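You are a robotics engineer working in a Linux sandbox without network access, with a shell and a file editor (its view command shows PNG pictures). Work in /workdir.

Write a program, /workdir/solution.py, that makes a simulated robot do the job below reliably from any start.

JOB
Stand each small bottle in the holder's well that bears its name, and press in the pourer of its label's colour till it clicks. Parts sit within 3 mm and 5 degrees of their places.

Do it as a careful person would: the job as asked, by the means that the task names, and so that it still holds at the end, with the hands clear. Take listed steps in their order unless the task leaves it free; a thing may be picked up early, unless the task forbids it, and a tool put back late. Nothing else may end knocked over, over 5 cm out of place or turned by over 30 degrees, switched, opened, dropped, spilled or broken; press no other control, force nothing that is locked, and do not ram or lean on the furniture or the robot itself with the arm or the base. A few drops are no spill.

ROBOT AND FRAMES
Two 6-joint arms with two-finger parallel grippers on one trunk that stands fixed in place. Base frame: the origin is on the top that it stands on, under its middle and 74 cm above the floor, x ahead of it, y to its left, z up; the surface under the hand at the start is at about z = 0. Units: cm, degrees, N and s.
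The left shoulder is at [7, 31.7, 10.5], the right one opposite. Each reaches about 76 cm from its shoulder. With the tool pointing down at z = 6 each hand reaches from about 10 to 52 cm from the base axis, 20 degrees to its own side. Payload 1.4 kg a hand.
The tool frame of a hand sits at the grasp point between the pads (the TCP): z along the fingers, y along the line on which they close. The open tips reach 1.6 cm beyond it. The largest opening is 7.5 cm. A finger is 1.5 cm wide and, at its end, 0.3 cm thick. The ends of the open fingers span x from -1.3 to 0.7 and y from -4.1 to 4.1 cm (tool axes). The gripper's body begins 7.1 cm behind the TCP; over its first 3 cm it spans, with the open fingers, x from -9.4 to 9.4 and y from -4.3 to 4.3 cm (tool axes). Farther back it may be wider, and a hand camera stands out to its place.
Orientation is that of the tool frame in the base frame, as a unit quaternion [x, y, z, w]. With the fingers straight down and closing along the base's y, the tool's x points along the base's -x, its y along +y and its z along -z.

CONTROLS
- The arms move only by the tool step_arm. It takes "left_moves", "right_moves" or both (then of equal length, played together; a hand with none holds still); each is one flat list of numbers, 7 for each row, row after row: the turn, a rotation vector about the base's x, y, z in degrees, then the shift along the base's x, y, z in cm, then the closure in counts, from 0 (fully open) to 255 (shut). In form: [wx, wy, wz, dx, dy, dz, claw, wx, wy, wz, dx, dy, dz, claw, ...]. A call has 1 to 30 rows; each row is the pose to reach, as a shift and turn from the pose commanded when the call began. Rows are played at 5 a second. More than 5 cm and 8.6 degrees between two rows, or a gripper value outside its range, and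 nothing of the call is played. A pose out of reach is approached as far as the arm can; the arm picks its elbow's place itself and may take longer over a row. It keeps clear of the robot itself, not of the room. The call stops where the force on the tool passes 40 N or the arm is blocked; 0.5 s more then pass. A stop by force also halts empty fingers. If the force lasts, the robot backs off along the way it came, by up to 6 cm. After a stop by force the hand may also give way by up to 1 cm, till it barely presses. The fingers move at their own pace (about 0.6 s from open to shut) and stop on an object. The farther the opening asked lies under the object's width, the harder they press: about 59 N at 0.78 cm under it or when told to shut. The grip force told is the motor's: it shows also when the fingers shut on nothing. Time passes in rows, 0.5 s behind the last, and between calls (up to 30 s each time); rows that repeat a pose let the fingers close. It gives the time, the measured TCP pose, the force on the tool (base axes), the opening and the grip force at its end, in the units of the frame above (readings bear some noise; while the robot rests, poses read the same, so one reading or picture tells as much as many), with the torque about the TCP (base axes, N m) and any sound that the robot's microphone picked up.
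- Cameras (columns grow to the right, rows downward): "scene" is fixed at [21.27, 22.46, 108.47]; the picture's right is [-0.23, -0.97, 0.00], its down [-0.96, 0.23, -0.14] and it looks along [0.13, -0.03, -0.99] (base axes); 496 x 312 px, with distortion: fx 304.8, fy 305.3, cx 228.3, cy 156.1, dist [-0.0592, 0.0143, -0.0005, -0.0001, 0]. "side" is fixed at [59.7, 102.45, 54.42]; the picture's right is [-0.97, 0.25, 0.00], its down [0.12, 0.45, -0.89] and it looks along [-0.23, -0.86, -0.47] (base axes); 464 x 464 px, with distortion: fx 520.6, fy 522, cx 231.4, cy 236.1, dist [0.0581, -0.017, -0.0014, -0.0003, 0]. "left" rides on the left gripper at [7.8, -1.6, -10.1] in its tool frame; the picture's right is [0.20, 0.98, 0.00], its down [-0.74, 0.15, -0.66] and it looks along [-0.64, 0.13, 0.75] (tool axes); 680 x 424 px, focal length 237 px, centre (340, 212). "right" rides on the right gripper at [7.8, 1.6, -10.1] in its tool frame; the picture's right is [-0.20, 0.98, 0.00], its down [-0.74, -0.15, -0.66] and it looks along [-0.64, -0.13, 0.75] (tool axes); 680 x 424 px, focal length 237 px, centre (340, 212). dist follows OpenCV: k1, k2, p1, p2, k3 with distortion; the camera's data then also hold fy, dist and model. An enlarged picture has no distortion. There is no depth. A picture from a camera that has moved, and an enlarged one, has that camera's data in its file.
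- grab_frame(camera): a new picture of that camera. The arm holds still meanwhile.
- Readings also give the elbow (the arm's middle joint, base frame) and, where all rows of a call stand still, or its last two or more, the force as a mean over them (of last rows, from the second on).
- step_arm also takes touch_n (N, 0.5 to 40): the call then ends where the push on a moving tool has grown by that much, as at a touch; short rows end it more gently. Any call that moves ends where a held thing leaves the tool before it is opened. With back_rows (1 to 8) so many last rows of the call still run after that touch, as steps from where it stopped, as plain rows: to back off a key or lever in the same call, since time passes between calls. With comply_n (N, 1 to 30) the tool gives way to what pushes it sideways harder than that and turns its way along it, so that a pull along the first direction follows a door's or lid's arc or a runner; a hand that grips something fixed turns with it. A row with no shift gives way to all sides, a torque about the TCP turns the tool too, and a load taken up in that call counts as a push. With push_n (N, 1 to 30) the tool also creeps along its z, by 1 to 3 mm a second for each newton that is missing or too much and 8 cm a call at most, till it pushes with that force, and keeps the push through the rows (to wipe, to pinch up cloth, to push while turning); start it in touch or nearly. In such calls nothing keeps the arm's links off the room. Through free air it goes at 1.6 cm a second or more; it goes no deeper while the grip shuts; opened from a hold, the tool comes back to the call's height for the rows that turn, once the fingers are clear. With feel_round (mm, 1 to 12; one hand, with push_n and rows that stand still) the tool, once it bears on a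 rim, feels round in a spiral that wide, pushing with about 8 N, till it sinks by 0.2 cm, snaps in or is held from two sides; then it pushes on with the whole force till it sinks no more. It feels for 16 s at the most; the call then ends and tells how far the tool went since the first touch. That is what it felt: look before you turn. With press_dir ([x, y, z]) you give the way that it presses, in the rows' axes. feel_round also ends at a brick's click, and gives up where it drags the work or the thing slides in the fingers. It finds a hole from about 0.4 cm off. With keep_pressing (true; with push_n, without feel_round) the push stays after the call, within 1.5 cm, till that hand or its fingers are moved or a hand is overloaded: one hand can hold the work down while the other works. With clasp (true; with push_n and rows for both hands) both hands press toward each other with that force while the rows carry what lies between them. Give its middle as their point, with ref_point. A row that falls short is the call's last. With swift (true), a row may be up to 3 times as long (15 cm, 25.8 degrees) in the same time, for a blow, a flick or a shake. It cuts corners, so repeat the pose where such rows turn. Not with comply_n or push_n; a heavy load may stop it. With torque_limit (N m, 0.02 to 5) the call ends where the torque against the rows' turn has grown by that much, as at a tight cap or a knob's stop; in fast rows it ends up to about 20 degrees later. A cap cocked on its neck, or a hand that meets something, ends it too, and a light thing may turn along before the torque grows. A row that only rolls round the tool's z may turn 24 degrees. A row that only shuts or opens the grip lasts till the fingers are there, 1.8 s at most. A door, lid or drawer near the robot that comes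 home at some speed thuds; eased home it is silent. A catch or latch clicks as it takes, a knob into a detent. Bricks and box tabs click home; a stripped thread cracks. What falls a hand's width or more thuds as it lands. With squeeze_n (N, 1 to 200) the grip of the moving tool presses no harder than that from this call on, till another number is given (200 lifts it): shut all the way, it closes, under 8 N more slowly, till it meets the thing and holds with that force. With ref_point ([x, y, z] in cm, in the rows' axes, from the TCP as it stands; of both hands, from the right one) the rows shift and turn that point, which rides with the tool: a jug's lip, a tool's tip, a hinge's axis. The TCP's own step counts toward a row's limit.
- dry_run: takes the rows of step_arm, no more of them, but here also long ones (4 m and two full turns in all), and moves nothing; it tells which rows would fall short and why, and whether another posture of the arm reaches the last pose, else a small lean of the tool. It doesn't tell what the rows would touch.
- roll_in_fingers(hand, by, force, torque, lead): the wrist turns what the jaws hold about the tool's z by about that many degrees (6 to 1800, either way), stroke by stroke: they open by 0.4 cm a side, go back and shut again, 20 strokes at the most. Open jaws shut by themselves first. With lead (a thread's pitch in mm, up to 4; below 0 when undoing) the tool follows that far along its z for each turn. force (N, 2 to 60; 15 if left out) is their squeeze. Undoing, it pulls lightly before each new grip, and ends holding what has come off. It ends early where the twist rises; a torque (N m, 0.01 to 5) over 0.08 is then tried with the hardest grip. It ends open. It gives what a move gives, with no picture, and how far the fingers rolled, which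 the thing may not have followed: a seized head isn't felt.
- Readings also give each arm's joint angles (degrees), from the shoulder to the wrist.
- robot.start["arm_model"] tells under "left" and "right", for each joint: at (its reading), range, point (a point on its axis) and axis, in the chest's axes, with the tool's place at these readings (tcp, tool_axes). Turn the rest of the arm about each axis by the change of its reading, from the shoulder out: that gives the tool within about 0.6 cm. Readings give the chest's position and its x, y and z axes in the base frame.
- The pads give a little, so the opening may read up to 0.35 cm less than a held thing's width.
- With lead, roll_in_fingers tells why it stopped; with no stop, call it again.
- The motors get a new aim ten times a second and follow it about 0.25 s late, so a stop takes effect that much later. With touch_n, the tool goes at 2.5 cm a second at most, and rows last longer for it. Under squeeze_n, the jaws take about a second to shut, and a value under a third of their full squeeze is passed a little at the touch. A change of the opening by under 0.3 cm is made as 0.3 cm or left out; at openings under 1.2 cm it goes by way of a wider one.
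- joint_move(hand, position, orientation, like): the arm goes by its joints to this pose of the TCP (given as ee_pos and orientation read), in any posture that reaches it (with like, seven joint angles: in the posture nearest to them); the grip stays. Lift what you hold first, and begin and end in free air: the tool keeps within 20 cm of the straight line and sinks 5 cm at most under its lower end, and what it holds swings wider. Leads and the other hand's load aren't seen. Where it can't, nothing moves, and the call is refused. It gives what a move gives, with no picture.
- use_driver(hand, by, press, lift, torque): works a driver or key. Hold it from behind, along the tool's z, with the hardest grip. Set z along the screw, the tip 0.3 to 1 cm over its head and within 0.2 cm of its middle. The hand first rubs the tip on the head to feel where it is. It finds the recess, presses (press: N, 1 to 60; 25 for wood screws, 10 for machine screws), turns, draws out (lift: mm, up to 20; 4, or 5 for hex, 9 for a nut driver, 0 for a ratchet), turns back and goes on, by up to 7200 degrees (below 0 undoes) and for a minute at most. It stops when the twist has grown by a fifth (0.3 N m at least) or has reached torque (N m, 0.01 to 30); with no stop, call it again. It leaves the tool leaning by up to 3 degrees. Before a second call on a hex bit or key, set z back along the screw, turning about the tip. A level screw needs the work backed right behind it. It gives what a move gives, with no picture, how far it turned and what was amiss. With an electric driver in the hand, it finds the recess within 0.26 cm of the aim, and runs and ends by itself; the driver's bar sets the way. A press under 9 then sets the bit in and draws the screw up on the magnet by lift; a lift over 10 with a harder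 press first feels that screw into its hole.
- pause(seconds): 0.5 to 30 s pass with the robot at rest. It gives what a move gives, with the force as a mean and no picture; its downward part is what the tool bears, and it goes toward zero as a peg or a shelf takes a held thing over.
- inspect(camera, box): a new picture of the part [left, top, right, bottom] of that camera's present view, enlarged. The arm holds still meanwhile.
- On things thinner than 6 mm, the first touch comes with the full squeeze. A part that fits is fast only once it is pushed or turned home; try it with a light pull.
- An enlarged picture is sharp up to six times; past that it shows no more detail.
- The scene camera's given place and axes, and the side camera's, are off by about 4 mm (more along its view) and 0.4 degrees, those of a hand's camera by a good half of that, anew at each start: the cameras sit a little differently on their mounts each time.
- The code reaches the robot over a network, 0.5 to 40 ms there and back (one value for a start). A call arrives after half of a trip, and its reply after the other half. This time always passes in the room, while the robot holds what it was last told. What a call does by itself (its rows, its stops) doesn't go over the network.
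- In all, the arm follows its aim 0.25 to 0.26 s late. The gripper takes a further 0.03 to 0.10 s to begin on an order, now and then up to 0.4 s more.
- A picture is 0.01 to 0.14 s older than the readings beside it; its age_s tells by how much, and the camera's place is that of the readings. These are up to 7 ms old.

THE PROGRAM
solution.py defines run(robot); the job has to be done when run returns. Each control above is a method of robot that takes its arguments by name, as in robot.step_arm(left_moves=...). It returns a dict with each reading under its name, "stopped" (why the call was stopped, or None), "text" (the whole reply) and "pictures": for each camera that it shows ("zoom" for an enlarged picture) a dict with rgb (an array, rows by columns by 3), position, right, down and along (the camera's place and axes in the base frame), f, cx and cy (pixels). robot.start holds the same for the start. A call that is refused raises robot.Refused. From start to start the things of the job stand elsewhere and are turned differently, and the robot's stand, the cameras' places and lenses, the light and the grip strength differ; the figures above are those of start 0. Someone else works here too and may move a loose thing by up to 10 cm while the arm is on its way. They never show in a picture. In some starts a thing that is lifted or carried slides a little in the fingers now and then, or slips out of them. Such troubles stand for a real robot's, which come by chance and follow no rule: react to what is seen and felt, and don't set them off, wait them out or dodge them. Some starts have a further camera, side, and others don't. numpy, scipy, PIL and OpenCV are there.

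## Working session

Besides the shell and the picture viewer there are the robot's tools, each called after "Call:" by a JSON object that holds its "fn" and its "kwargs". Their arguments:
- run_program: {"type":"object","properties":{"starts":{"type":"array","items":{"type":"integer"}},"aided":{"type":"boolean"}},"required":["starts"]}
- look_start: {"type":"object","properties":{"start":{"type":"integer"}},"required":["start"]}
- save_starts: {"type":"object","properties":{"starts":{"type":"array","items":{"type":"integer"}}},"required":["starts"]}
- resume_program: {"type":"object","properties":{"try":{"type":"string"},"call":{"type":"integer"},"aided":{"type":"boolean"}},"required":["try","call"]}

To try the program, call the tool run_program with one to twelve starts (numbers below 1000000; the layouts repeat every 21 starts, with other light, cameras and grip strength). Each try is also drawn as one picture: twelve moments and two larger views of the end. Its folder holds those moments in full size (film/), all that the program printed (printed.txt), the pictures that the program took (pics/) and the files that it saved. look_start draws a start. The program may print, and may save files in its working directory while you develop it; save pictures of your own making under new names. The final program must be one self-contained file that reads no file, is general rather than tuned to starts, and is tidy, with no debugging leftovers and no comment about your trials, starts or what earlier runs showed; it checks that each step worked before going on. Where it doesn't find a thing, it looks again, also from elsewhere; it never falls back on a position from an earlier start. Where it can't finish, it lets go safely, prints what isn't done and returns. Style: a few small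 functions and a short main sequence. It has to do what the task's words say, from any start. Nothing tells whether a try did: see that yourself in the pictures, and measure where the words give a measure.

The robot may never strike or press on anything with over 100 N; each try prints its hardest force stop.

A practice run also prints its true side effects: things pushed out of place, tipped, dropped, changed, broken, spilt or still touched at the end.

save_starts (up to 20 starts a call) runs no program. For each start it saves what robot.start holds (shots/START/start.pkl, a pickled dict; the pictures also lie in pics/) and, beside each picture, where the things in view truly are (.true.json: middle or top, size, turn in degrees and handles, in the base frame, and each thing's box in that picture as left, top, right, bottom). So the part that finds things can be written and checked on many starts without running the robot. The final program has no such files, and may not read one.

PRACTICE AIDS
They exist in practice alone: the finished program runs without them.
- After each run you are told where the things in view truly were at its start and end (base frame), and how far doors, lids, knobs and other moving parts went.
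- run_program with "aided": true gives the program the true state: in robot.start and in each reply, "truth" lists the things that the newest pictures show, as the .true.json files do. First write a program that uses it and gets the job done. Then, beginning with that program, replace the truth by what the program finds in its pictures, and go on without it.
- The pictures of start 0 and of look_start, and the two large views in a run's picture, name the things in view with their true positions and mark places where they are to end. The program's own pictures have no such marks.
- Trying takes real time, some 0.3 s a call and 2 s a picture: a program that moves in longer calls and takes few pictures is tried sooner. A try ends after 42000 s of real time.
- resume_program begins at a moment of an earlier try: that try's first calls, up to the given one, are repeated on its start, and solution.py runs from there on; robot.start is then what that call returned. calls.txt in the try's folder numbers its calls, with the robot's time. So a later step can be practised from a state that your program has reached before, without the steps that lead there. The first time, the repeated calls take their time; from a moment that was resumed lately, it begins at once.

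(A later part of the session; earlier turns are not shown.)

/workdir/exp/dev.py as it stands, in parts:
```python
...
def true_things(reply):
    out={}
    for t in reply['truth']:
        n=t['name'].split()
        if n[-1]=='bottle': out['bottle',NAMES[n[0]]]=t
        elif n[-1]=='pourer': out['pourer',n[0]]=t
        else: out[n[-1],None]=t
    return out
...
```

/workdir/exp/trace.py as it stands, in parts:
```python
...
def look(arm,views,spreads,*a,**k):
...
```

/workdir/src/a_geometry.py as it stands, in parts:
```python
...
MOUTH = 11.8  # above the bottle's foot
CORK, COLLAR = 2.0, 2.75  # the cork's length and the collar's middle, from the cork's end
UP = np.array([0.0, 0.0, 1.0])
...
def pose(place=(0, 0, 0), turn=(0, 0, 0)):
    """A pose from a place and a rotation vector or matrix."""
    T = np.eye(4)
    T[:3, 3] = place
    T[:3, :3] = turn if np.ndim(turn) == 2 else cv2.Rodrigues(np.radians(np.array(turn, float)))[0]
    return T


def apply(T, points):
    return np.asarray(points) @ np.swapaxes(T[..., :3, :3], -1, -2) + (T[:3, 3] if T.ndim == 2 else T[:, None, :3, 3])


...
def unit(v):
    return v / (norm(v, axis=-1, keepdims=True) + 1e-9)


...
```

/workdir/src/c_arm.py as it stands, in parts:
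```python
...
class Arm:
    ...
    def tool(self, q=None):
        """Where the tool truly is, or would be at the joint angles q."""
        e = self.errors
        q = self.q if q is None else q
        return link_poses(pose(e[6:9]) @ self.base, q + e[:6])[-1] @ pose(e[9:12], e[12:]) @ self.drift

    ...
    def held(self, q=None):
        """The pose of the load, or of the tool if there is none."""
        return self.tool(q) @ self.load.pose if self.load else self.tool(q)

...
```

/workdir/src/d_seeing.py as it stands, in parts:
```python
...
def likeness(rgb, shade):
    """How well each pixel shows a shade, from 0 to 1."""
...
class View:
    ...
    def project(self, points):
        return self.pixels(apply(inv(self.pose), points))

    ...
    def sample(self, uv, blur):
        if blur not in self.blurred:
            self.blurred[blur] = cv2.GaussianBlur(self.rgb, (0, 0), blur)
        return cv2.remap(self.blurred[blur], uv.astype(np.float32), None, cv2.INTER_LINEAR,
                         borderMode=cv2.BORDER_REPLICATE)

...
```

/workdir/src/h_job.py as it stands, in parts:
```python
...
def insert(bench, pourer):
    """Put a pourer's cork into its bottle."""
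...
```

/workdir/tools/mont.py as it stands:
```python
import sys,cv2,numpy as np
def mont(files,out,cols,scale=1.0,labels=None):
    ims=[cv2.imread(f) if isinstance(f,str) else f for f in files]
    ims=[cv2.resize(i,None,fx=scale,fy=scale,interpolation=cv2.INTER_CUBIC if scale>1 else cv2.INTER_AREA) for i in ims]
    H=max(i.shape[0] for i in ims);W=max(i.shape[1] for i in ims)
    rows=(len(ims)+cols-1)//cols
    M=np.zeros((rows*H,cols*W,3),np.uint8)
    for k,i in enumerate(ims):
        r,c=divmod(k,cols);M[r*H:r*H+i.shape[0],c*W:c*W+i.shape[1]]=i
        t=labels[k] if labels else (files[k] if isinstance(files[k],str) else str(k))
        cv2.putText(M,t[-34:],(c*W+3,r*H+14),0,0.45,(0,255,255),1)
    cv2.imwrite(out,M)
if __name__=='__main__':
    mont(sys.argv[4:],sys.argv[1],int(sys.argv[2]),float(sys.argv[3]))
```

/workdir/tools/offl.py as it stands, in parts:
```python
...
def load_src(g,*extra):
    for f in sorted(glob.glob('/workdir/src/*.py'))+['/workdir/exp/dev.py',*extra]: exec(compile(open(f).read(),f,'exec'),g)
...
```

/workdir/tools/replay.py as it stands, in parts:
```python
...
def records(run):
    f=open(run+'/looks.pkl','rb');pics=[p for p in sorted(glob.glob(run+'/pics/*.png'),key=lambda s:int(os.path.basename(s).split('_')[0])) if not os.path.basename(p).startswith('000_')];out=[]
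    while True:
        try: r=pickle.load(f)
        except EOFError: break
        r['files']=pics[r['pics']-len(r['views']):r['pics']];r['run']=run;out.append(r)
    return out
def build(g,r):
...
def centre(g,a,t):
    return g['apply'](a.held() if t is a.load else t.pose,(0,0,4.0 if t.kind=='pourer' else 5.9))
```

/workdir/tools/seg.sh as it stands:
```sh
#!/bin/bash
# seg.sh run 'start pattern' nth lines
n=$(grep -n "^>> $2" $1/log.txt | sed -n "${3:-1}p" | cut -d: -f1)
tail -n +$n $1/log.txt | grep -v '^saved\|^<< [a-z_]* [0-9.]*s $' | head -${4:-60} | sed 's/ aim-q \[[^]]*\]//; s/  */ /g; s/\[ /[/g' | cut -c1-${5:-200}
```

```bash
cd /workdir; tools/seg.sh runs/031_start52 'insert green' 1 70 230 | grep -v '^[0-9]* t=' ; echo; tools/seg.sh runs/031_start50 'set_aside orange' 1 90 230 | grep -v '^[0-9]* t='; echo;  tools/seg.sh runs/031_start53 'insert green' 1 70 230 | grep -v '^[0-9]* t='
```

```text
>> insert green pourer
>> take green pourer
>> reach_for green pourer
 look d078 hand [0.27 -0.48 -0.14 0.17 -0.61 -0.16] | h 5.9 | b [0.93] | pg [0.87 1. ] [-0.07 0. 0.02 -0.11 -0.15 -0.04]
 look d079 hand [-0.06 -0.06 0.09 -0.01 -0.03 0.34] | h 5.3 | b [0.33] | pg [0.64 0.8 ] [0.05 -0.03 0.01 -0.12 -0.15 0.06]
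<< reach_for 9.5s (3, 0.25)
>> bring
>> feed green bottle
>> line_up green bottle
 look d080 hand [-0.28 0.14 0.06 -0.14 0.38 0.02] | h 0.0 | pg [0.12 0.67] [-0.13 0. 0.22 -0.04 -0.17 0.16] | bg [0. 0.98] [0.01 -0. -0. 0.03 -0.04 -0. ]
 look d081 hand [0.21 -0. 0.06 -0.08 0.09 0.01] | h 0.0 | pg [0.13 0.63] [0. -0.03 -0. 0.05 0.12 -0.13] | bg [0.85 0.88] [-0. 0. -0. 0.01 -0.03 -0. ]
 look d082 hand [0.03 0.05 0.08 0.15 -0.04 0. ] | h 0.0 | pg [0.09 0.63] [0. -0. -0.01 0.02 0.13 -0.04] | bg [0.94 0.88] [-0. -0. -0. -0.02 0. -0. ]
>> lower
<< lower 15.2s 2.165497103294326
 look d083 hand [-0.01 -0.1 -0.09 0.25 0.31 0.02] | h 0.0 | pg [0.12 0.23] [0.59 -0.03 0.18 0.03 -0.09 -0.15] | bg [0.9 0.52] [0.01 -0. 0. -0.05 -0.05 -0. ]
!! feed the green pourer or its place is not seen
!! insert the green pourer or its place is not seen
>> back_out
>> set_aside green pourer
>> bring
 look d084 hand [0.23 0.13 0.39 -0.43 -0.36 -0.27] | h 3.3 | pg [0.86 0.73] [-0.56 0.07 -0.25 -0.27 0.36 1.14]
>> lower
<< lower 6.4s 0.8167713083093981
>> let_go
 look d085 hand [0.01 0.05 -0.43 -0.02 -0.56 -0.33] | h 4.1 | pg [0.66 0.83] [-0.16 -0.46 0.03 0.08 0.28 -0.18]
 look d086 hand [0.09 -0.08 -0.05 -0.07 -0.09 0.03] | h 3.8 
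 look d087 hand [-0.05 -0.05 -0.11 -0.45 0.05 -0.19] | h 7.9 
 look d088 hand [0.06 0.11 -0.03 0.02 -0.15 0.37] | h 6.8 
 look d089 hand [0.08 0.19 0.12 0.45 -0.12 0.01] | h 5.4 
 look d090 hand [0.18 0.22 0.08 0.36 -0.32 -0.49] | h 2.8 
 look d091 hand [0.06 -0.03 0.05 0.04 -0.21 -0.08] | h 3.7 

>> set_aside orange pourer
>> take orange pourer
>> reach_for orange pourer
 look d026 hand [0.2 0.04 0.05 0.13 -0.65 -0.26] | h 11.7 | bg [0.4 0.66] | po [0.91 0.15] [0.01 0.07 -0.01 0.05 0. 1.3 ]
 look d027 hand [-0.17 0.13 -0.05 -0.12 0.25 0.29] | h 8.2 | bg [0.44 0. ] | po [0.71 0.05] [-0.02 -0. -0. -0.02 -0.01 -0.18]
<< reach_for 14.3s (0.6, 4.5)
>> bring
 look d028 hand [-0. -0. -0. -0. -0. -0.] | h 0.0 | po [0.07 0.12] [-0.12 0.1 0.52 -0.22 0.17 -0.39]
!! set_aside the orange pourer or its place is not seen
>> back_out
>> set_aside orange pourer
>> bring
 look d029 hand [-0. 0. 0. -0. -0. -0.] | h 0.0 | po [0.08 0.18] [-0.07 0.01 0.11 -0.01 0.07 0.03]
!! set_aside the orange pourer or its place is not seen
>> set_aside orange pourer
>> bring
 look d030 hand [0. 0. 0. 0. 0. -0.] | h 0.0 | po [0.09 0.18] [-0.05 -0. 0.14 0.01 0.04 0.07]
!! set_aside the orange pourer or its place is not seen
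>> lower
<< lower 15.3s 3.6632891366525335
 look d031 hand [0.09 -0.17 -0.09 -0.24 0.02 -0.2 ] | h 5.3 
 look d032 hand [-0.11 -0.12 -0.12 -0.55 0.06 -0.18] | h 10.2 
 look d033 hand [-0.02 0.12 -0.02 -0.05 -0.04 0.25] | h 7.8 
 look d034 hand [0.11 0.25 0.1 0.39 -0.14 0.07] | h 5.6 
 look d035 hand [0.26 0.14 0.18 0.28 -0.56 -0.16] | h 4.6 
 look d036 hand [0.18 0. 0.09 0. -0.38 -0.13] | h 4.4 
 look d037 hand [0.09 -0.07 0.02 -0.2 -0.09 -0.14] | h 9.9 
 look d038 hand [0.01 -0.23 -0.08 -0.32 -0.09 -0.25] | h 6.5 
== survey 28s | None block [27.6 -29.6 -0. ] 0 | blue bottle [28.7 8.6 6. ] 0 | orange bottle [14.1 -7.6 6. ] 0 | green bottle [50.7 -21.5 6. ] 0 | red bottle [59.1 -33.7 6. ] 0 | blue pourer [35.4 -45. 1.5] 90 | orange pourer [38
>> set_aside green pourer
>> take green pourer
>> reach_for green pourer
 look d039 hand [0.3 0.08 0.18 0.04 -0.64 0.01] | h 1.9 | pg [0.68 0.67] [-0.16 -0.07 0. 0.03 0.06 1.06]
 look d040 hand [0.04 0.02 -0.11 0.02 0. -0. ] | h 0.0 | pg [0.64 0.38] [-0.06 -0.02 0. -0.03 -0.02 0.21]
<< reach_for 11.2s (3, 0.75)
>> bring
 look d041 hand [0.37 0.01 0.1 -0. -0.26 -0.55] | h 2.4 | pg [0.91 0.01] [-0.01 -0.05 0.12 0.02 1.58 -0.16]
>> lower
<< lower 6.0s 1.0169216435762358
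>> let_go
 look d042 hand [-0.22 -0.07 0.03 -0.24 -0.09 0.24] | h 2.5 | pg [0.1 0.14] [0.24 -0.76 0. 0.04 -0.02 -2.5 ]

>> insert green pourer
>> take green pourer
>> reach_for green pourer
 look d078 hand [0.35 -0.03 -0.01 0.29 -0.71 -0.21] | h 2.0 | pg [0.65 0.92] [-0. -0.09 0.03 -0.31 0.12 -0.8 ]
 look d079 hand [-0.04 -0.04 -0.06 0.03 -0.01 0.03] | h 1.0 | pg [0.64 0.9 ] [-0.03 -0.02 0.01 -0.13 0.06 -0.05]
<< reach_for 9.3s (3, 0.25)
>> bring
>> feed green bottle
>> line_up green bottle
 look d080 hand [-0.08 0.07 0.13 0.09 0.3 -0.01] | h 0.0 | pg [0.2 0.66] [-0.07 -0.05 0.25 0.09 0.02 -0.43] | bg [0. 1.] [0.01 -0. -0. -0.01 -0.04 0. ]
 look d081 hand [0.14 0.06 -0.04 -0.17 0. -0.02] | h 0.0 | pg [0.2 0.55] [0. -0.03 0.02 0.08 0.2 -0.28] | bg [0.93 0.94] [-0. 0. 0. 0.03 -0.01 0. ]
 look d082 hand [-0.01 -0.05 0.02 0.03 -0.08 -0.02] | h 0.0 | pg [0.19 0.6 ] [-0.02 0.01 0.03 -0.02 0.22 0.19] | bg [0.67 0.95] [-0. 0. -0. -0.01 0.01 0. ]
>> lower
<< lower 14.6s 2.1905528038676856
 look d083 hand [0.03 -0.02 -0.04 0.2 0.02 0.22] | h 1.0 | pg [0.2 0.07] [-0.05 -0.03 0.04 0.05 0.06 -0.19] | bg [0.96 0.54] [0.02 -0. 0.01 -0.13 -0.09 0. ]
!! feed the green pourer or its place is not seen
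!! insert the green pourer or its place is not seen
>> back_out
>> set_aside green pourer
>> bring
 look d084 hand [0.43 -0.2 0.31 -1.09 0.12 -0.3 ] | h 7.4 | pg [0.83 0.68] [0.13 0.06 -0.22 -0.3 0.41 1.21]
>> lower
<< lower 6.5s 0.7806564220931818
>> let_go
 look d085 hand [-0.03 0.21 0.09 -0.13 0.1 0.08] | h 5.2 | pg [0.13 0.04] [-0.04 0.45 0. -0. -0. -0.89]
 look d086 hand [-0.03 0.05 -0.14 0.2 -0.3 -0.08] | h 5.3 | b [0.93] | pg [0.7 0.74] [-0.04 0.05 0.03 0.08 0.29 -0.19]
 look d087 hand [0.08 -0.13 -0.09 -0.06 0.11 -0.05] | h 4.6 
 look d088 hand [-0.11 0.02 -0.1 -0.39 0.15 -0.1 ] | h 7.9 
 look d089 hand [0.06 0.04 -0.01 0. -0.03 0.11] | h 7.3 
 look d090 hand [0.05 0.12 0.12 0.25 -0.19 0.04] | h 5.6 
 look d091 hand [0.15 0.17 0.04 0.43 -0.16 -0.58] | h 2.7 
```

```bash
cd /workdir; python3 tools/mont.py v/m.jpg 3 0.75 runs/031_start52/d08{0,2,3}_look_0.jpg runs/031_start53/d08{2,3,5}_look_0.jpg runs/031_start50/d0{26,27,28,41,42}_look_0.jpg runs/031_start50/d029_look_0.jpg
```

```text
(no output)
```

View /workdir/v/m.jpg

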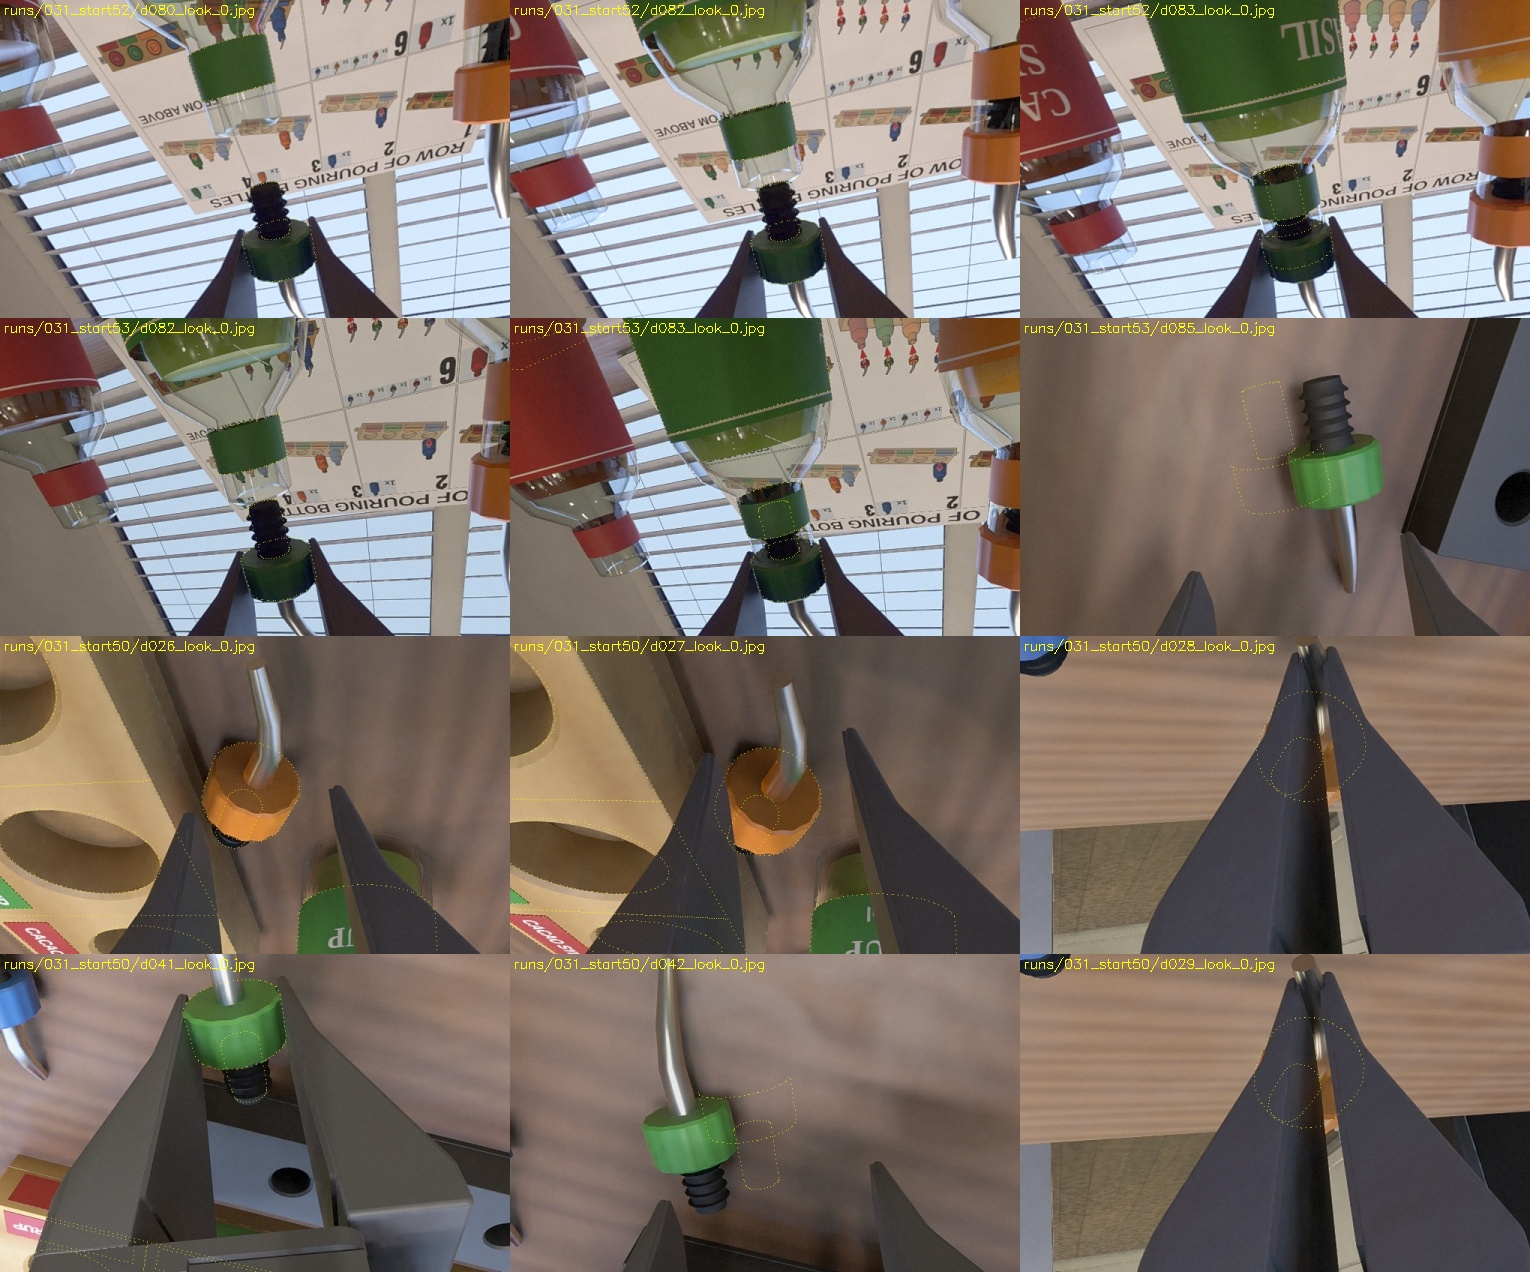

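```bash
cd /workdir; cat tools/replay.py; cat exp/t35.py; cat > exp/t40.py <<'E'
import sys;sys.path.insert(0,'tools')
from offl import *;load_src(globals())
from replay import *
import glob
for run,ids in (('runs/031_start52',(80,83)),('runs/031_start53',(82,83))):
    for r in records(run):
        if r['id'] in ids and r['by']=='watch':
            b=build(globals(),r)
            print(type(b),[type(x) for x in b])
E
python3 - < exp/t40.py
```

```text
import pickle,glob,os,cv2,numpy as np
def records(run):
    f=open(run+'/looks.pkl','rb');pics=[p for p in sorted(glob.glob(run+'/pics/*.png'),key=lambda s:int(os.path.basename(s).split('_')[0])) if not os.path.basename(p).startswith('000_')];out=[]
    while True:
        try: r=pickle.load(f)
        except EOFError: break
        r['files']=pics[r['pics']-len(r['views']):r['pics']];r['run']=run;out.append(r)
    return out
def build(g,r):
    vs=[]
    for d,f in zip(r['views'],r['files']):
        v=g['View'].__new__(g['View']);v.__dict__.update(d);v.rgb=cv2.imread(f)[...,::-1].astype(np.float32)/255;v.blurred={};vs.append(v)
    class A:
        lens=r['lens'];drift=np.eye(4);load=None;opening=r['opening']
        def tool(s): return r['tool']@s.drift
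        def held(s): return s.tool()@s.load.pose if s.load else s.tool()
    a=A();sp={}
    for k,p,c,s,l in r['things']:
        t=g['Thing'](k,p.copy(),c);sp[t]=s
        if l: a.load=t
    return a,vs,sp
def centre(g,a,t):
    return g['apply'](a.held() if t is a.load else t.pose,(0,0,4.0 if t.kind=='pourer' else 5.9))
from tools.offl import *
from tools.replay import *
load_src(globals());G=globals()
cases=[]
for run in sorted(glob.glob('runs/0[23]*')):
  if not os.path.exists(run+'/looks.pkl'): continue
  R=records(run);last=-9
  for r in R:
    if r['by']!='watch' or not r['truth']: continue
    first=r['id']!=last+1;last=r['id']
    k=[t for t in r['things'] if t[4]][0];T=true_things(r)
    if first and (k[0],k[2]) in T and T[k[0],k[2]]['tilt']<=3 and (k[0]=='bottle' or len(r['things'])==3): cases.append((r,k[0],T,true_things(R[-1])))
def bench_(kind,spread,verbose=False):
    E0=[];E1=[];TT=[]
    for r,k,T,_ in cases:
        if k!=kind: continue
        a,vs,sp=build(G,r);p=a.load;sp[p]=spread;ax=a.tool()[:3,2]*[1,1,0];M=np.array([unit(ax),np.cross(UP,unit(ax)),UP])
        end=np.array(T[k,p.colour]['centre'])-a.held()[:3,2]*(4 if k=='pourer' else 5.9)
        if k=='pourer':
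            b=[t for t in sp if t.kind=='bottle'][0];err=lambda:M@(a.held()[:3,3]-centre(G,a,b)-end+T['bottle',p.colour]['centre'])
        else: err=lambda:M@(a.held()[:3,3]-end)
        e0=err();p0=p.pose;look(a,vs[:2],sp,*r['args']);e1=err();E0.append(e0);E1.append(e1);TT.append(gap(p0,p.pose))
        if verbose: print(r['run'][-2:],r['id'],p.colour,e0,e1,TT[-1])
    E0,E1,TT=map(np.array,(E0,E1,TT))
    print(kind,spread,len(E0),'prior',E0.mean(0),E0.std(0),'fit',E1.mean(0),E1.std(0),'| change',TT.mean(0),TT.std(0))
<class 'tuple'> [<class 'replay.build.<locals>.A'>, <class 'list'>, <class 'dict'>]
<class 'tuple'> [<class 'replay.build.<locals>.A'>, <class 'list'>, <class 'dict'>]
<class 'tuple'> [<class 'replay.build.<locals>.A'>, <class 'list'>, <class 'dict'>]
<class 'tuple'> [<class 'replay.build.<locals>.A'>, <class 'list'>, <class 'dict'>]
```

```bash
cd /workdir; cat > exp/t40.py <<'E'
from tools.offl import *
from tools.replay import *
load_src(globals());G=globals()
# colour of the held collar and of the neck band, over all watch looks
rows=[]
for run in sorted(glob.glob('runs/0[23]*')):
  if not os.path.exists(run+'/looks.pkl'): continue
  for r in records(run):
    if r['by']!='watch': continue
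    k=[t for t in r['things'] if t[4]][0]
    if k[0]!='pourer' or len(r['things'])<3: continue
    a,vs,sp=build(G,r);p=a.load;v=vs[-1]
    c=apply(a.held(),COLLAR*UP);ray=unit(v.pose[:3,3]-c);ax=a.held()[:3,2];ray=unit(ray-ax*(ray@ax));side=np.cross(ax,ray)
    pts=np.array([c+1.5*(np.cos(t)*ray+np.sin(t)*side) for t in (-.7,0,.7)])
    rgb=v.sample(v.project(pts)[None],1.5);hsv=cv2.cvtColor(rgb,cv2.COLOR_RGB2HSV)[0]
    l=likeness(rgb,p.colour)[0]
    rows.append((run[-7:],r['id'],p.colour,l.mean(),hsv))
rows.sort(key=lambda x:x[3])
print(len(rows))
for x in rows[:45]: print(*x[:3],round(x[3],2),x[4].ravel().round(2))
E
python3 - < exp/t40.py
```

```text
509
start44 51 blue 0.0 [220.38   0.14   0.34 218.22   0.1    0.26 220.75   0.11   0.29]
start44 52 blue 0.0 [279.99   0.07   0.16 215.84   0.1    0.27 217.47   0.1    0.23]
start44 59 orange 0.0 [ 42.19   0.15   0.19 259.12   0.02   0.18  33.26   0.17   0.18]
start44 60 orange 0.0 [ 25.77   0.05   0.15 220.77   0.08   0.21  36.96   0.18   0.19]
start44 61 orange 0.0 [ 33.39   0.04   0.16 216.66   0.1    0.21  40.43   0.16   0.19]
start44 68 green 0.0 [ 33.71   0.09   0.16 217.94   0.29   0.27 218.34   0.31   0.29]
start44 69 green 0.0 [ 37.89   0.15   0.2   21.89   0.04   0.24 203.58   0.03   0.35]
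start44 77 red 0.0 [218.39   0.25   0.21 217.9    0.32   0.28 219.43   0.29   0.24]
start44 78 red 0.0 [217.72   0.28   0.43 219.04   0.15   0.36 219.31   0.21   0.38]
start44 79 red 0.0 [219.05   0.25   0.42 218.75   0.1    0.35 218.53   0.19   0.37]
start47 80 orange 0.0 [220.96   0.31   0.32  32.38   0.07   0.18 225.14   0.2    0.37]
start47 81 orange 0.0 [223.28   0.24   0.43 223.99   0.23   0.42  27.42   0.06   0.21]
start47 88 green 0.0 [ 17.67   0.07   0.15 230.68   0.11   0.21 225.42   0.17   0.37]
start47 89 green 0.0 [237.1    0.12   0.2  283.88   0.04   0.17  12.02   0.08   0.18]
start47 90 green 0.0 [221.29   0.14   0.21 271.03   0.04   0.16  22.01   0.08   0.17]
start47 91 green 0.0 [ 19.41   0.14   0.17 240.83   0.07   0.18 340.03   0.07   0.14]
start47 92 green 0.0 [ 23.18   0.13   0.17 249.17   0.08   0.19 318.43   0.05   0.15]
start47 93 green 0.0 [ 23.     0.13   0.17 229.74   0.1    0.19 272.24   0.04   0.16]
start47 94 green 0.0 [ 18.93   0.14   0.17 251.04   0.07   0.18 307.89   0.05   0.15]
start47 95 green 0.0 [ 23.19   0.13   0.17 231.52   0.09   0.19 311.4    0.04   0.16]
start47 102 red 0.0 [221.81   0.31   0.31 226.23   0.19   0.19  17.79   0.08   0.17]
start47 103 red 0.0 [224.42   0.23   0.41 323.1    0.03   0.19  17.43   0.07   0.21]
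start47 104 red 0.0 [330.75   0.02   0.34  27.01   0.13   0.16  22.89   0.08   0.19]
start47 105 red 0.0 [326.27   0.03   0.3   30.49   0.16   0.16  24.47   0.11   0.19]
start48 53 blue 0.0 [223.51   0.17   0.39 243.5    0.04   0.37   5.34   0.17   0.28]
start48 54 blue 0.0 [228.07   0.1    0.38 228.15   0.11   0.38 230.73   0.12   0.38]
start48 61 orange 0.0 [221.38   0.31   0.33 222.34   0.31   0.33 221.71   0.31   0.34]
start48 62 orange 0.0 [256.2    0.06   0.19 246.1    0.04   0.4  227.33   0.13   0.41]
start48 63 orange 0.0 [271.51   0.06   0.18 229.71   0.08   0.33 251.64   0.04   0.4 ]
start48 64 orange 0.0 [254.35   0.08   0.2   21.56   0.06   0.36 249.57   0.04   0.33]
start48 65 orange 0.0 [246.83   0.09   0.21 239.18   0.06   0.35 234.1    0.06   0.4 ]
start48 66 orange 0.0 [246.2    0.1    0.22 331.46   0.03   0.28 309.42   0.02   0.33]
start48 79 green 0.0 [222.62   0.21   0.45 224.46   0.21   0.45 224.34   0.21   0.45]
start48 80 green 0.0 [ 30.87   0.11   0.17 222.98   0.22   0.45 223.83   0.22   0.45]
start48 81 green 0.0 [ 23.94   0.09   0.17 232.01   0.14   0.25 223.56   0.22   0.45]
start48 82 green 0.0 [ 30.62   0.08   0.17 230.92   0.14   0.26 222.58   0.23   0.45]
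start48 83 green 0.0 [234.04   0.14   0.22 228.84   0.13   0.24 222.06   0.22   0.44]
start48 84 green 0.0 [229.27   0.18   0.24 237.41   0.11   0.24 222.36   0.23   0.45]
start48 85 green 0.0 [231.46   0.15   0.21 232.44   0.15   0.27 222.45   0.23   0.44]
start48 86 green 0.0 [226.32   0.21   0.29 230.93   0.16   0.26 224.43   0.17   0.43]
start48 87 green 0.0 [224.06   0.24   0.31 225.94   0.21   0.32 228.53   0.11   0.24]
start48 88 green 0.0 [224.67   0.23   0.3  222.16   0.24   0.33 230.77   0.14   0.24]
start48 89 green 0.0 [225.78   0.22   0.27 222.56   0.26   0.34 229.57   0.17   0.26]
start48 90 green 0.0 [229.75   0.19   0.24 222.24   0.25   0.34 230.35   0.16   0.27]
start48 91 green 0.0 [229.08   0.19   0.25 221.53   0.25   0.34 231.47   0.16   0.27]
```

```bash
cd /workdir; sed -i 's/v=vs\[-1\]/v=vs[1]/; s/run\[-7:\]/run[5:]/; s/rows\[:45\]/rows[:30]/' exp/t40.py; python3 - < exp/t40.py
```

```text
509
029_start53 163 orange 0.0 [351.9    0.72   0.05   3.58   0.8    0.1    7.35   0.77   0.1 ]
029_start53 164 orange 0.0 [359.27   0.78   0.06   4.2    0.78   0.11   8.94   0.8    0.1 ]
029_start53 165 orange 0.0 [355.07   0.75   0.06   3.54   0.77   0.11   5.09   0.73   0.08]
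029_start53 166 orange 0.0 [350.23   0.83   0.06   5.56   0.81   0.09   2.19   0.78   0.06]
029_start53 167 orange 0.0 [352.03   0.78   0.05   6.88   0.84   0.08   1.61   0.83   0.04]
029_start53 168 orange 0.0 [349.49   0.81   0.05   7.63   0.81   0.08   7.1    0.89   0.05]
029_start53 170 orange 0.1 [ 5.19  0.81  0.05 11.06  0.88  0.11  8.57  0.95  0.07]
029_start53 172 orange 0.11 [ 2.65  0.82  0.04 10.73  0.9   0.09 11.37  0.94  0.07]
029_start53 169 orange 0.13 [355.96   0.82   0.06  11.67   0.87   0.11   7.99   0.86   0.06]
029_start53 174 orange 0.24 [33.01  0.2   0.24 22.44  0.62  0.1  11.39  0.14  0.17]
029_start53 266 green 0.26 [204.45   0.73   0.05 124.37   0.43   0.09 165.37   0.6    0.05]
029_start53 268 green 0.29 [208.45   0.69   0.05 125.29   0.43   0.09 155.39   0.59   0.05]
031_start52 131 green 0.33 [211.06   0.61   0.1  130.1    0.35   0.1  169.67   0.44   0.08]
031_start48 80 orange 0.33 [352.94   0.53   0.13  17.15   0.73   0.31   8.82   0.69   0.19]
031_start48 81 orange 0.33 [349.35   0.57   0.1   16.09   0.76   0.24   7.95   0.66   0.15]
031_start52 69 orange 0.33 [344.59   0.61   0.11  16.29   0.74   0.28   8.09   0.7    0.2 ]
031_start52 80 green 0.33 [212.77   0.69   0.07 123.44   0.36   0.13 167.04   0.5    0.07]
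031_start52 81 green 0.33 [204.79   0.71   0.06 123.85   0.37   0.12 160.17   0.46   0.07]
029_start53 171 orange 0.34 [ 4.32  0.8   0.06 14.1   0.89  0.13 11.74  0.91  0.09]
031_start48 78 orange 0.35 [340.88   0.57   0.12  15.12   0.7    0.29  10.23   0.69   0.24]
029_start53 176 orange 0.35 [ 8.91  0.93  0.06 18.62  0.95  0.13 10.16  0.87  0.06]
029_start53 175 orange 0.36 [ 9.05  0.96  0.07 15.46  0.91  0.13 11.    0.93  0.07]
029_start53 255 orange 0.38 [349.16   0.64   0.1   16.98   0.74   0.22  10.03   0.74   0.15]
031_start52 128 green 0.4 [208.05   0.56   0.11 122.31   0.34   0.16 158.36   0.49   0.1 ]
031_start52 71 orange 0.4 [344.33   0.61   0.12  15.67   0.73   0.27  10.71   0.69   0.2 ]
029_start53 267 green 0.4 [204.04   0.72   0.05 121.93   0.46   0.1  153.38   0.57   0.06]
031_start48 79 orange 0.41 [353.55   0.54   0.14  17.29   0.74   0.32  10.57   0.68   0.22]
029_start53 173 orange 0.41 [ 7.87  0.88  0.05 13.89  0.93  0.12 12.68  0.96  0.1 ]
031_start52 82 green 0.41 [205.33   0.65   0.07 121.39   0.36   0.13 157.58   0.48   0.08]
031_start52 83 green 0.42 [207.55   0.67   0.07 125.23   0.37   0.12 157.17   0.44   0.08]
```

```bash
cd /workdir; tools/seg.sh runs/031_start50 'insert orange' 1 150 200 | grep -v '^[0-9]* t='; tools/seg.sh runs/031_start48 'insert green' 1 40 250
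```

```text
>> insert orange pourer
>> take orange pourer
>> reach_for orange pourer
 look d084 hand [0.45 0.21 0.36 -0.57 -0.22 -0.15] | h 2.6 | po [0.74 0.96] [-0.1 -0.42 -0.02 0.23 -0.22 -0.55]
 look d085 hand [0.05 0.37 -0.29 0.22 -0.11 -0.03] | h 3.0 | po [0.67 1. ] [0.09 0.38 0.03 -0.3 0.29 -0.22]
<< reach_for 11.2s (3, 0.0)
>> bring
>> feed orange bottle
>> line_up orange bottle
 look d086 hand [-0.16 -0.22 -0.11 -0.35 0.66 0.01] | h 0.0 | po [0.52 0.97] [-0.04 -0.01 0.26 0.02 -1.15 -0.29] | bo [0. 0.94] [0.01 0.01 0. 0.04 -0.09 -0. ]
 look d087 hand [-0.19 -0.12 0. -0.06 0.69 0.11] | h 0.3 | po [0.64 0.97] [0. 0.03 -0.01 -0.14 -0.63 0.16] | bo [0.53 0.98] [0.01 0.01 -0. 0.02 -0.07 0. ]
 look d088 hand [-0.08 0.08 0.06 -0.24 0.22 0.07] | h 0.2 | po [0.62 0.97] [0.04 0.03 -0.06 -0.21 -0.48 0.42] | bo [0.36 0.98] [0.01 0. 0. 0.03 -0.04 0. ]
 look d089 hand [0.01 -0.05 -0.04 -0.03 0.11 0.1 ] | h 0.3 | po [0.61 1. ] [-0. 0.01 0.01 -0.12 -0.24 0.09] | bo [0.33 1. ] [0. 0.01 0. 0. -0.01 0. ]
>> lower
<< lower 11.8s 0.4511809906493376
>> line_up orange bottle
 look d090 hand [0.02 -0.05 0. -0.06 0.12 0.03] | h 0.2 | po [0.6 0.97] [-0.01 0.01 0.02 -0.15 -0.12 0.21] | bo [0.33 0.99] [0. 0. -0. 0.01 -0.02 0. ]
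 look d091 hand [-0. 0. -0.02 -0.02 0.05 0.03] | h 0.2 | po [0.61 0.94] [-0.01 0. 0.01 -0.06 -0.04 -0.02] | bo [0.42 0.98] [-0. 0. -0. 0.01 0. 0. ]
>> lower
<< lower 11.1s 0.4718209669921869
>> line_up orange bottle
 look d092 hand [0.05 0.07 0.01 0. -0.05 0.03] | h 0.0 | po [0.6 0.94] [0.01 0. -0.02 -0.04 -0.08 -0.07] | bo [0.33 1. ] [-0. -0. -0. 0. 0. -0.]
 look d093 hand [-0.07 -0.01 0.02 -0.02 -0.06 0.18] | h 0.3 | po [0.58 0.97] [0. 0. -0.01 -0.05 -0.02 -0.06] | bo [0.38 1. ] [0.01 0. 0. -0.02 -0.01 -0. ]
 look d094 hand [0.01 0.04 0.01 0.12 0.06 0.23] | h 0.3 | po [0.59 0.97] [0. -0. -0. -0.05 -0.23 -0.06] | bo [0.33 1. ] [0. 0. 0. -0.03 -0.01 0. ]
>> lower
<< lower 10.9s 0.3962754186625528
>> line_up orange bottle
 look d095 hand [-0.04 0.08 -0.05 -0.09 -0.06 0.24] | h 0.3 | po [0.61 0.97] [-0. -0. 0. -0.07 -0.07 -0.01] | bo [0.33 1. ] [0.01 0.01 0. -0. -0. 0. ]
 look d096 hand [0.09 -0.11 0.03 -0. 0.07 0.01] | h 0.0 | po [0.58 0.97] [-0. 0.01 0. -0.12 0.11 0.11] | bo [0.33 1. ] [-0. 0. -0. 0. -0.01 -0. ]
 look d097 hand [-0.02 -0.03 -0.01 -0.07 0.01 0.03] | h 0.2 | po [0.57 0.97] [-0.01 -0. 0.01 -0.05 -0.08 -0.07] | bo [0.33 1. ] [0.01 -0. 0. -0.02 -0.03 -0. ]
>> lower
<< lower 10.0s 0.478289064247317
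>> line_up orange bottle
 look d098 hand [-0.03 0.05 0. 0.01 -0.06 0.03] | h 0.2 | po [0.58 0.94] [0. -0. -0. -0.05 0.16 -0.1 ] | bo [0.42 1. ] [0. -0. 0. -0.01 0. -0. ]
 look d099 hand [-0.01 0.01 0.04 0.03 -0.05 0.05] | h 0.2 | po [0.59 0.97] [0.02 0.01 -0.03 -0.14 -0.07 0.11] | bo [0.39 0.98] [-0. 0. -0. -0. 0.01 0. ]
>> lower
<< lower 11.2s 2.0978088116842315
 look d100 hand [0.17 0.1 -0.25 0.95 -1.27 0. ] | h 0.9 | po [0.56 0.42] [0. 0.02 -0.02 -0.01 -1.18 -0.07] | bo [0.85 0.76] [-0.02 0. 0. -0.08 0.21 -0. ]
>> let_go
 look d101 hand [0.21 0.11 0.1 0.17 -0.1 -0.46] | h 2.3 | bo [0.78 0.99] | po [0.96 0.54] [0.03 0.04 0.07 0.97 -1.02 0. ]
>> press orange pourer
>> reach_for orange pourer
 look d102 hand [-0.14 -0.18 0.03 -0.15 -0.38 -0.27] | h 7.3 | bo [0.63 0.63] | po [0.91 0.17] [-0.12 -0.11 -0.06 -1.2 1.15 -0. ]
 look d103 hand [-0.07 -0.09 -0.06 -0.31 -0.08 0.08] | h 5.6 | bo [0.57 0.68] | po [0.87 0.26] [0.08 -0.04 -0.02 0.33 -0.1 0. ]
 look d104 hand [-0.02 0. 0.06 0.17 0.09 -0.25] | h 5.9 | bo [0.66 0.66] | po [0.79 0.27] [-0.08 0.08 0.06 -0.16 0.3 0. ]
<< reach_for 11.3s (1.2, 2.4)
>> insert green pourer
>> take green pourer
>> reach_for green pourer
520 t=685.9 n5 held [33.96 -15.5 21.03] F [-0.16 0.6 -1.07] op 5.25 
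522 t=691.3 n22 held [14.44 -17.93 8.37] F [-0.5 0.3 -0.6] op 5.25 
!! reach_for a move fell short
!! take a move fell short
!! insert a move fell short
>> back_out
523 t=692.4 n3 held [14.44 -17.95 8.37] F [-0.37 0.08 -0.5 ] op 5.25 
524 t=694.5 n5 held [15.02 -17.77 8.56] F [0.62 0.19 0.25] op 7.49 
525 t=696.3 n6 held [15.11 -18.9 11.45] F [-0.6 0.4 -2.3] op 7.49 
526 t=698.0 n6 held [15.11 -19.84 14.16] F [-1.1 2. -1.4] op 7.49 
527 t=701.0 n12 held [16.69 -10.79 24.17] F [-0.4 -0.7 -1. ] op 7.49 
 look d086 hand [0.02 -0.16 -0.1 -0.32 0.11 -0.21] | h 6.8 
531 t=704.6 n14 held [19.49 -12.82 24.01] F [-1.1 -1.1 -1.9] op 7.49 
 look d087 hand [-0.2 0. -0.14 -0.46 0.28 -0.16] | h 7.7 
533 t=708.1 n14 held [26.66 -21.99 23.43] F [-0.1 0.1 1.2] op 7.49 
 look d088 hand [0.13 0.06 -0. -0.11 -0.15 0.05] | h 7.0 
535 t=710.2 n7 held [27.62 -33.22 23.91] F [-2.5 0.5 -1.9] op 7.49 
 look d089 hand [0.2 0.11 0.18 0.22 -0.4 0.03] | h 5.3 
539 t=714.1 n16 held [25.4 -40.42 23.92] F [0.5 -0.5 1.6] op 7.49 
 look d090 hand [0.16 -0.02 0.14 0.07 -0.4 -0.13] | h 4.2 
541 t=716.2 n7 held [27.98 -29.35 24.02] F [-1. 0. -1.9] op 7.49 
 look d091 hand [0.05 -0.09 0.02 -0.2 -0.12 -0.2 ] | h 6.3 
543 t=718.5 n8 held [29.73 -15.43 23.92] F [-1.1 -0.6 -2.2] op 7.49 
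 look d092 hand [-0.04 -0.19 -0.11 -0.31 0.12 -0.3 ] | h 4.4 
== survey 19s | None block [30.3 -25.8 -0. ] 0 | blue bottle [30.1 -8. 7. ] 0 | orange bottle [36.1 -14.1 7. ] 0 | green bottle [42.1 -20. 7. ] 0 | red bottle [48.1 -26.1 7. ] 0 | blue pourer [30.1 -7.9 13.6] 0 | orange pourer [36.1 -13.9 13.5] 0 | g
>> insert green pourer
>> take green pourer
>> reach_for green pourer
555 t=724.6 n5 held [29.77 -15.38 23.95] F [-0.57 -1.15 -1.45] op 5.2 
557 t=732.3 n33 held [14.72 -17.79 7.81] F [0.1 0. 0.4] op 5.2 
 look d093 hand [0.3 -0.27 -0.02 -0.49 -0.42 0.37] | h 4.4 | pg [0.73 1. ] [-0.09 -0.04 -0.01 -0.31 -0.1 0.36]
568 t=734.4 n5 held [15.01 -18.07 7.73] F [-0.18 0.66 0.56] op 5.2 
569 t=736.3 n7 held [14.3 -16.79 4.79] F [-0.2 -0.3 0.7] op 5.2 
 look d094 hand [-0.03 -0.07 -0.15 -0.18 -0.2 -0.54] | h 3.0 | pg [0.8 0.96] [0.11 0.04 0.01 0.11 0.03 -0.45]
572 t=739.0 n10 held [13.63 -16.18 2.67] F [0.1 -0.2 0.5] op 5.2 
<< reach_for 10.9s (3, 1.0)
573 t=740.7 n5 held [13.62 -16.14 2.64] F [1.27 -1.54 2.41] op 2.86 
```

```bash
cd /workdir; sed -n 520,524p runs/031_start48/calls.txt | cut -c1-700; python3 tools/mont.py v/m.jpg 2 1.1 runs/031_start50/d0{86,89,94,99}_look_0.jpg; cat > exp/t41.py <<'E'
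from tools.offl import *
from tools.replay import *
load_src(globals());G=globals()
for r in records('runs/031_start50'):
    if r['by']=='watch' and 86<=r['id']<=100:
        a,vs,sp=build(G,r);p=a.load;T=true_things(r)
        ax=a.tool()[:3,2]*[1,1,0];M=np.array([unit(ax),np.cross(UP,unit(ax)),UP])
        b=[t for t in sp if t.kind=='bottle'][0]
        look(a,vs,sp,*r['args'])
        t=T['pourer',p.colour];tb=T['bottle',p.colour]
        print(r['id'],'est end-mouth',M@(a.held()[:3,3]-apply(b.pose,MOUTH*UP)),'est centre-mouth',M@(centre(G,a,p)-apply(b.pose,MOUTH*UP)),'true centre-mouth',M@(np.array(t['centre'])-tb['centre']-5.9*UP),'tilt est',M@a.held()[:3,2]*57,'true',t['tilt'])
E
python3 - < exp/t41.py
```

```text
520 685.9 s step_arm
521 690.5 s step_arm
522 691.3 s joint_move
523 692.4 s step_arm
524 694.5 s step_arm
86 est end-mouth [-0.15 -0.16  1.51] est centre-mouth [-0.21 -0.1   5.51] true centre-mouth [ 0.02 -0.28  5.4 ] tilt est [-0.89  0.79 56.99] true 1
87 est end-mouth [-0.35  0.11  0.37] est centre-mouth [-0.38  0.08  4.37] true centre-mouth [ 0.15 -0.13  4.3 ] tilt est [-0.3  -0.38 57.  ] true 2
88 est end-mouth [-0.2   0.13  0.34] est centre-mouth [-0.26  0.08  4.34] true centre-mouth [ 0.43 -0.12  4.2 ] tilt est [-0.73 -0.77 56.99] true 2
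89 est end-mouth [-0.15 -0.03  0.25] est centre-mouth [-0.2  -0.11  4.25] true centre-mouth [ 0.52 -0.32  4.2 ] tilt est [-0.82 -1.09 56.98] true 3
90 est end-mouth [-0.15 -0.02  0.63] est centre-mouth [-0.14 -0.03  4.63] true centre-mouth [ 0.45 -0.25  4.5 ] tilt est [ 0.09 -0.1  57.  ] true 2
91 est end-mouth [ 0.26 -0.05  0.47] est centre-mouth [ 0.26 -0.07  4.47] true centre-mouth [ 0.8 -0.3  4.4] tilt est [ 0.05 -0.31 57.  ] true 2
92 est end-mouth [ 0.26 -0.08  0.66] est centre-mouth [ 0.25 -0.07  4.66] true centre-mouth [ 0.8  -0.29  4.5 ] tilt est [-0.08  0.11 57.  ] true 2
93 est end-mouth [-0.47  0.04  0.49] est centre-mouth [-0.4   0.07  4.49] true centre-mouth [ 0.29 -0.12  4.3 ] tilt est [ 1.03  0.51 56.99] true 3
94 est end-mouth [-0.32  0.02  0.45] est centre-mouth [-0.26  0.03  4.45] true centre-mouth [ 0.37 -0.18  4.3 ] tilt est [ 0.84  0.11 56.99] true 3
95 est end-mouth [-0.52  0.18  0.45] est centre-mouth [-0.51  0.16  4.45] true centre-mouth [ 0.22 -0.05  4.3 ] tilt est [ 0.15 -0.35 57.  ] true 3
96 est end-mouth [ 0.57 -0.22  0.49] est centre-mouth [ 0.57 -0.22  4.49] true centre-mouth [ 1.17 -0.48  4.4 ] tilt est [-0.06 -0.04 57.  ] true 2
97 est end-mouth [ 0.48 -0.06  0.43] est centre-mouth [ 0.49 -0.09  4.43] true centre-mouth [ 1.16 -0.34  4.3 ] tilt est [ 0.14 -0.49 57.  ] true 3
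98 est end-mouth [ 0.43 -0.03  0.31] est centre-mouth [ 0.47 -0.02  4.31] true centre-mouth [ 1.08 -0.27  4.2 ] tilt est [ 0.44  0.14 57.  ] true 2
99 est end-mouth [-0.59  0.09  0.58] est centre-mouth [-0.65  0.09  4.58] true centre-mouth [ 0.01 -0.14  4.5 ] tilt est [-0.81  0.02 56.99] true 2
100 est end-mouth [ 0.04 -0.04 -1.89] est centre-mouth [-0.18  0.02  2.1 ] true centre-mouth [ 0.36 -0.05  2.1 ] tilt est [-3.12  0.88 56.91] true 2
```

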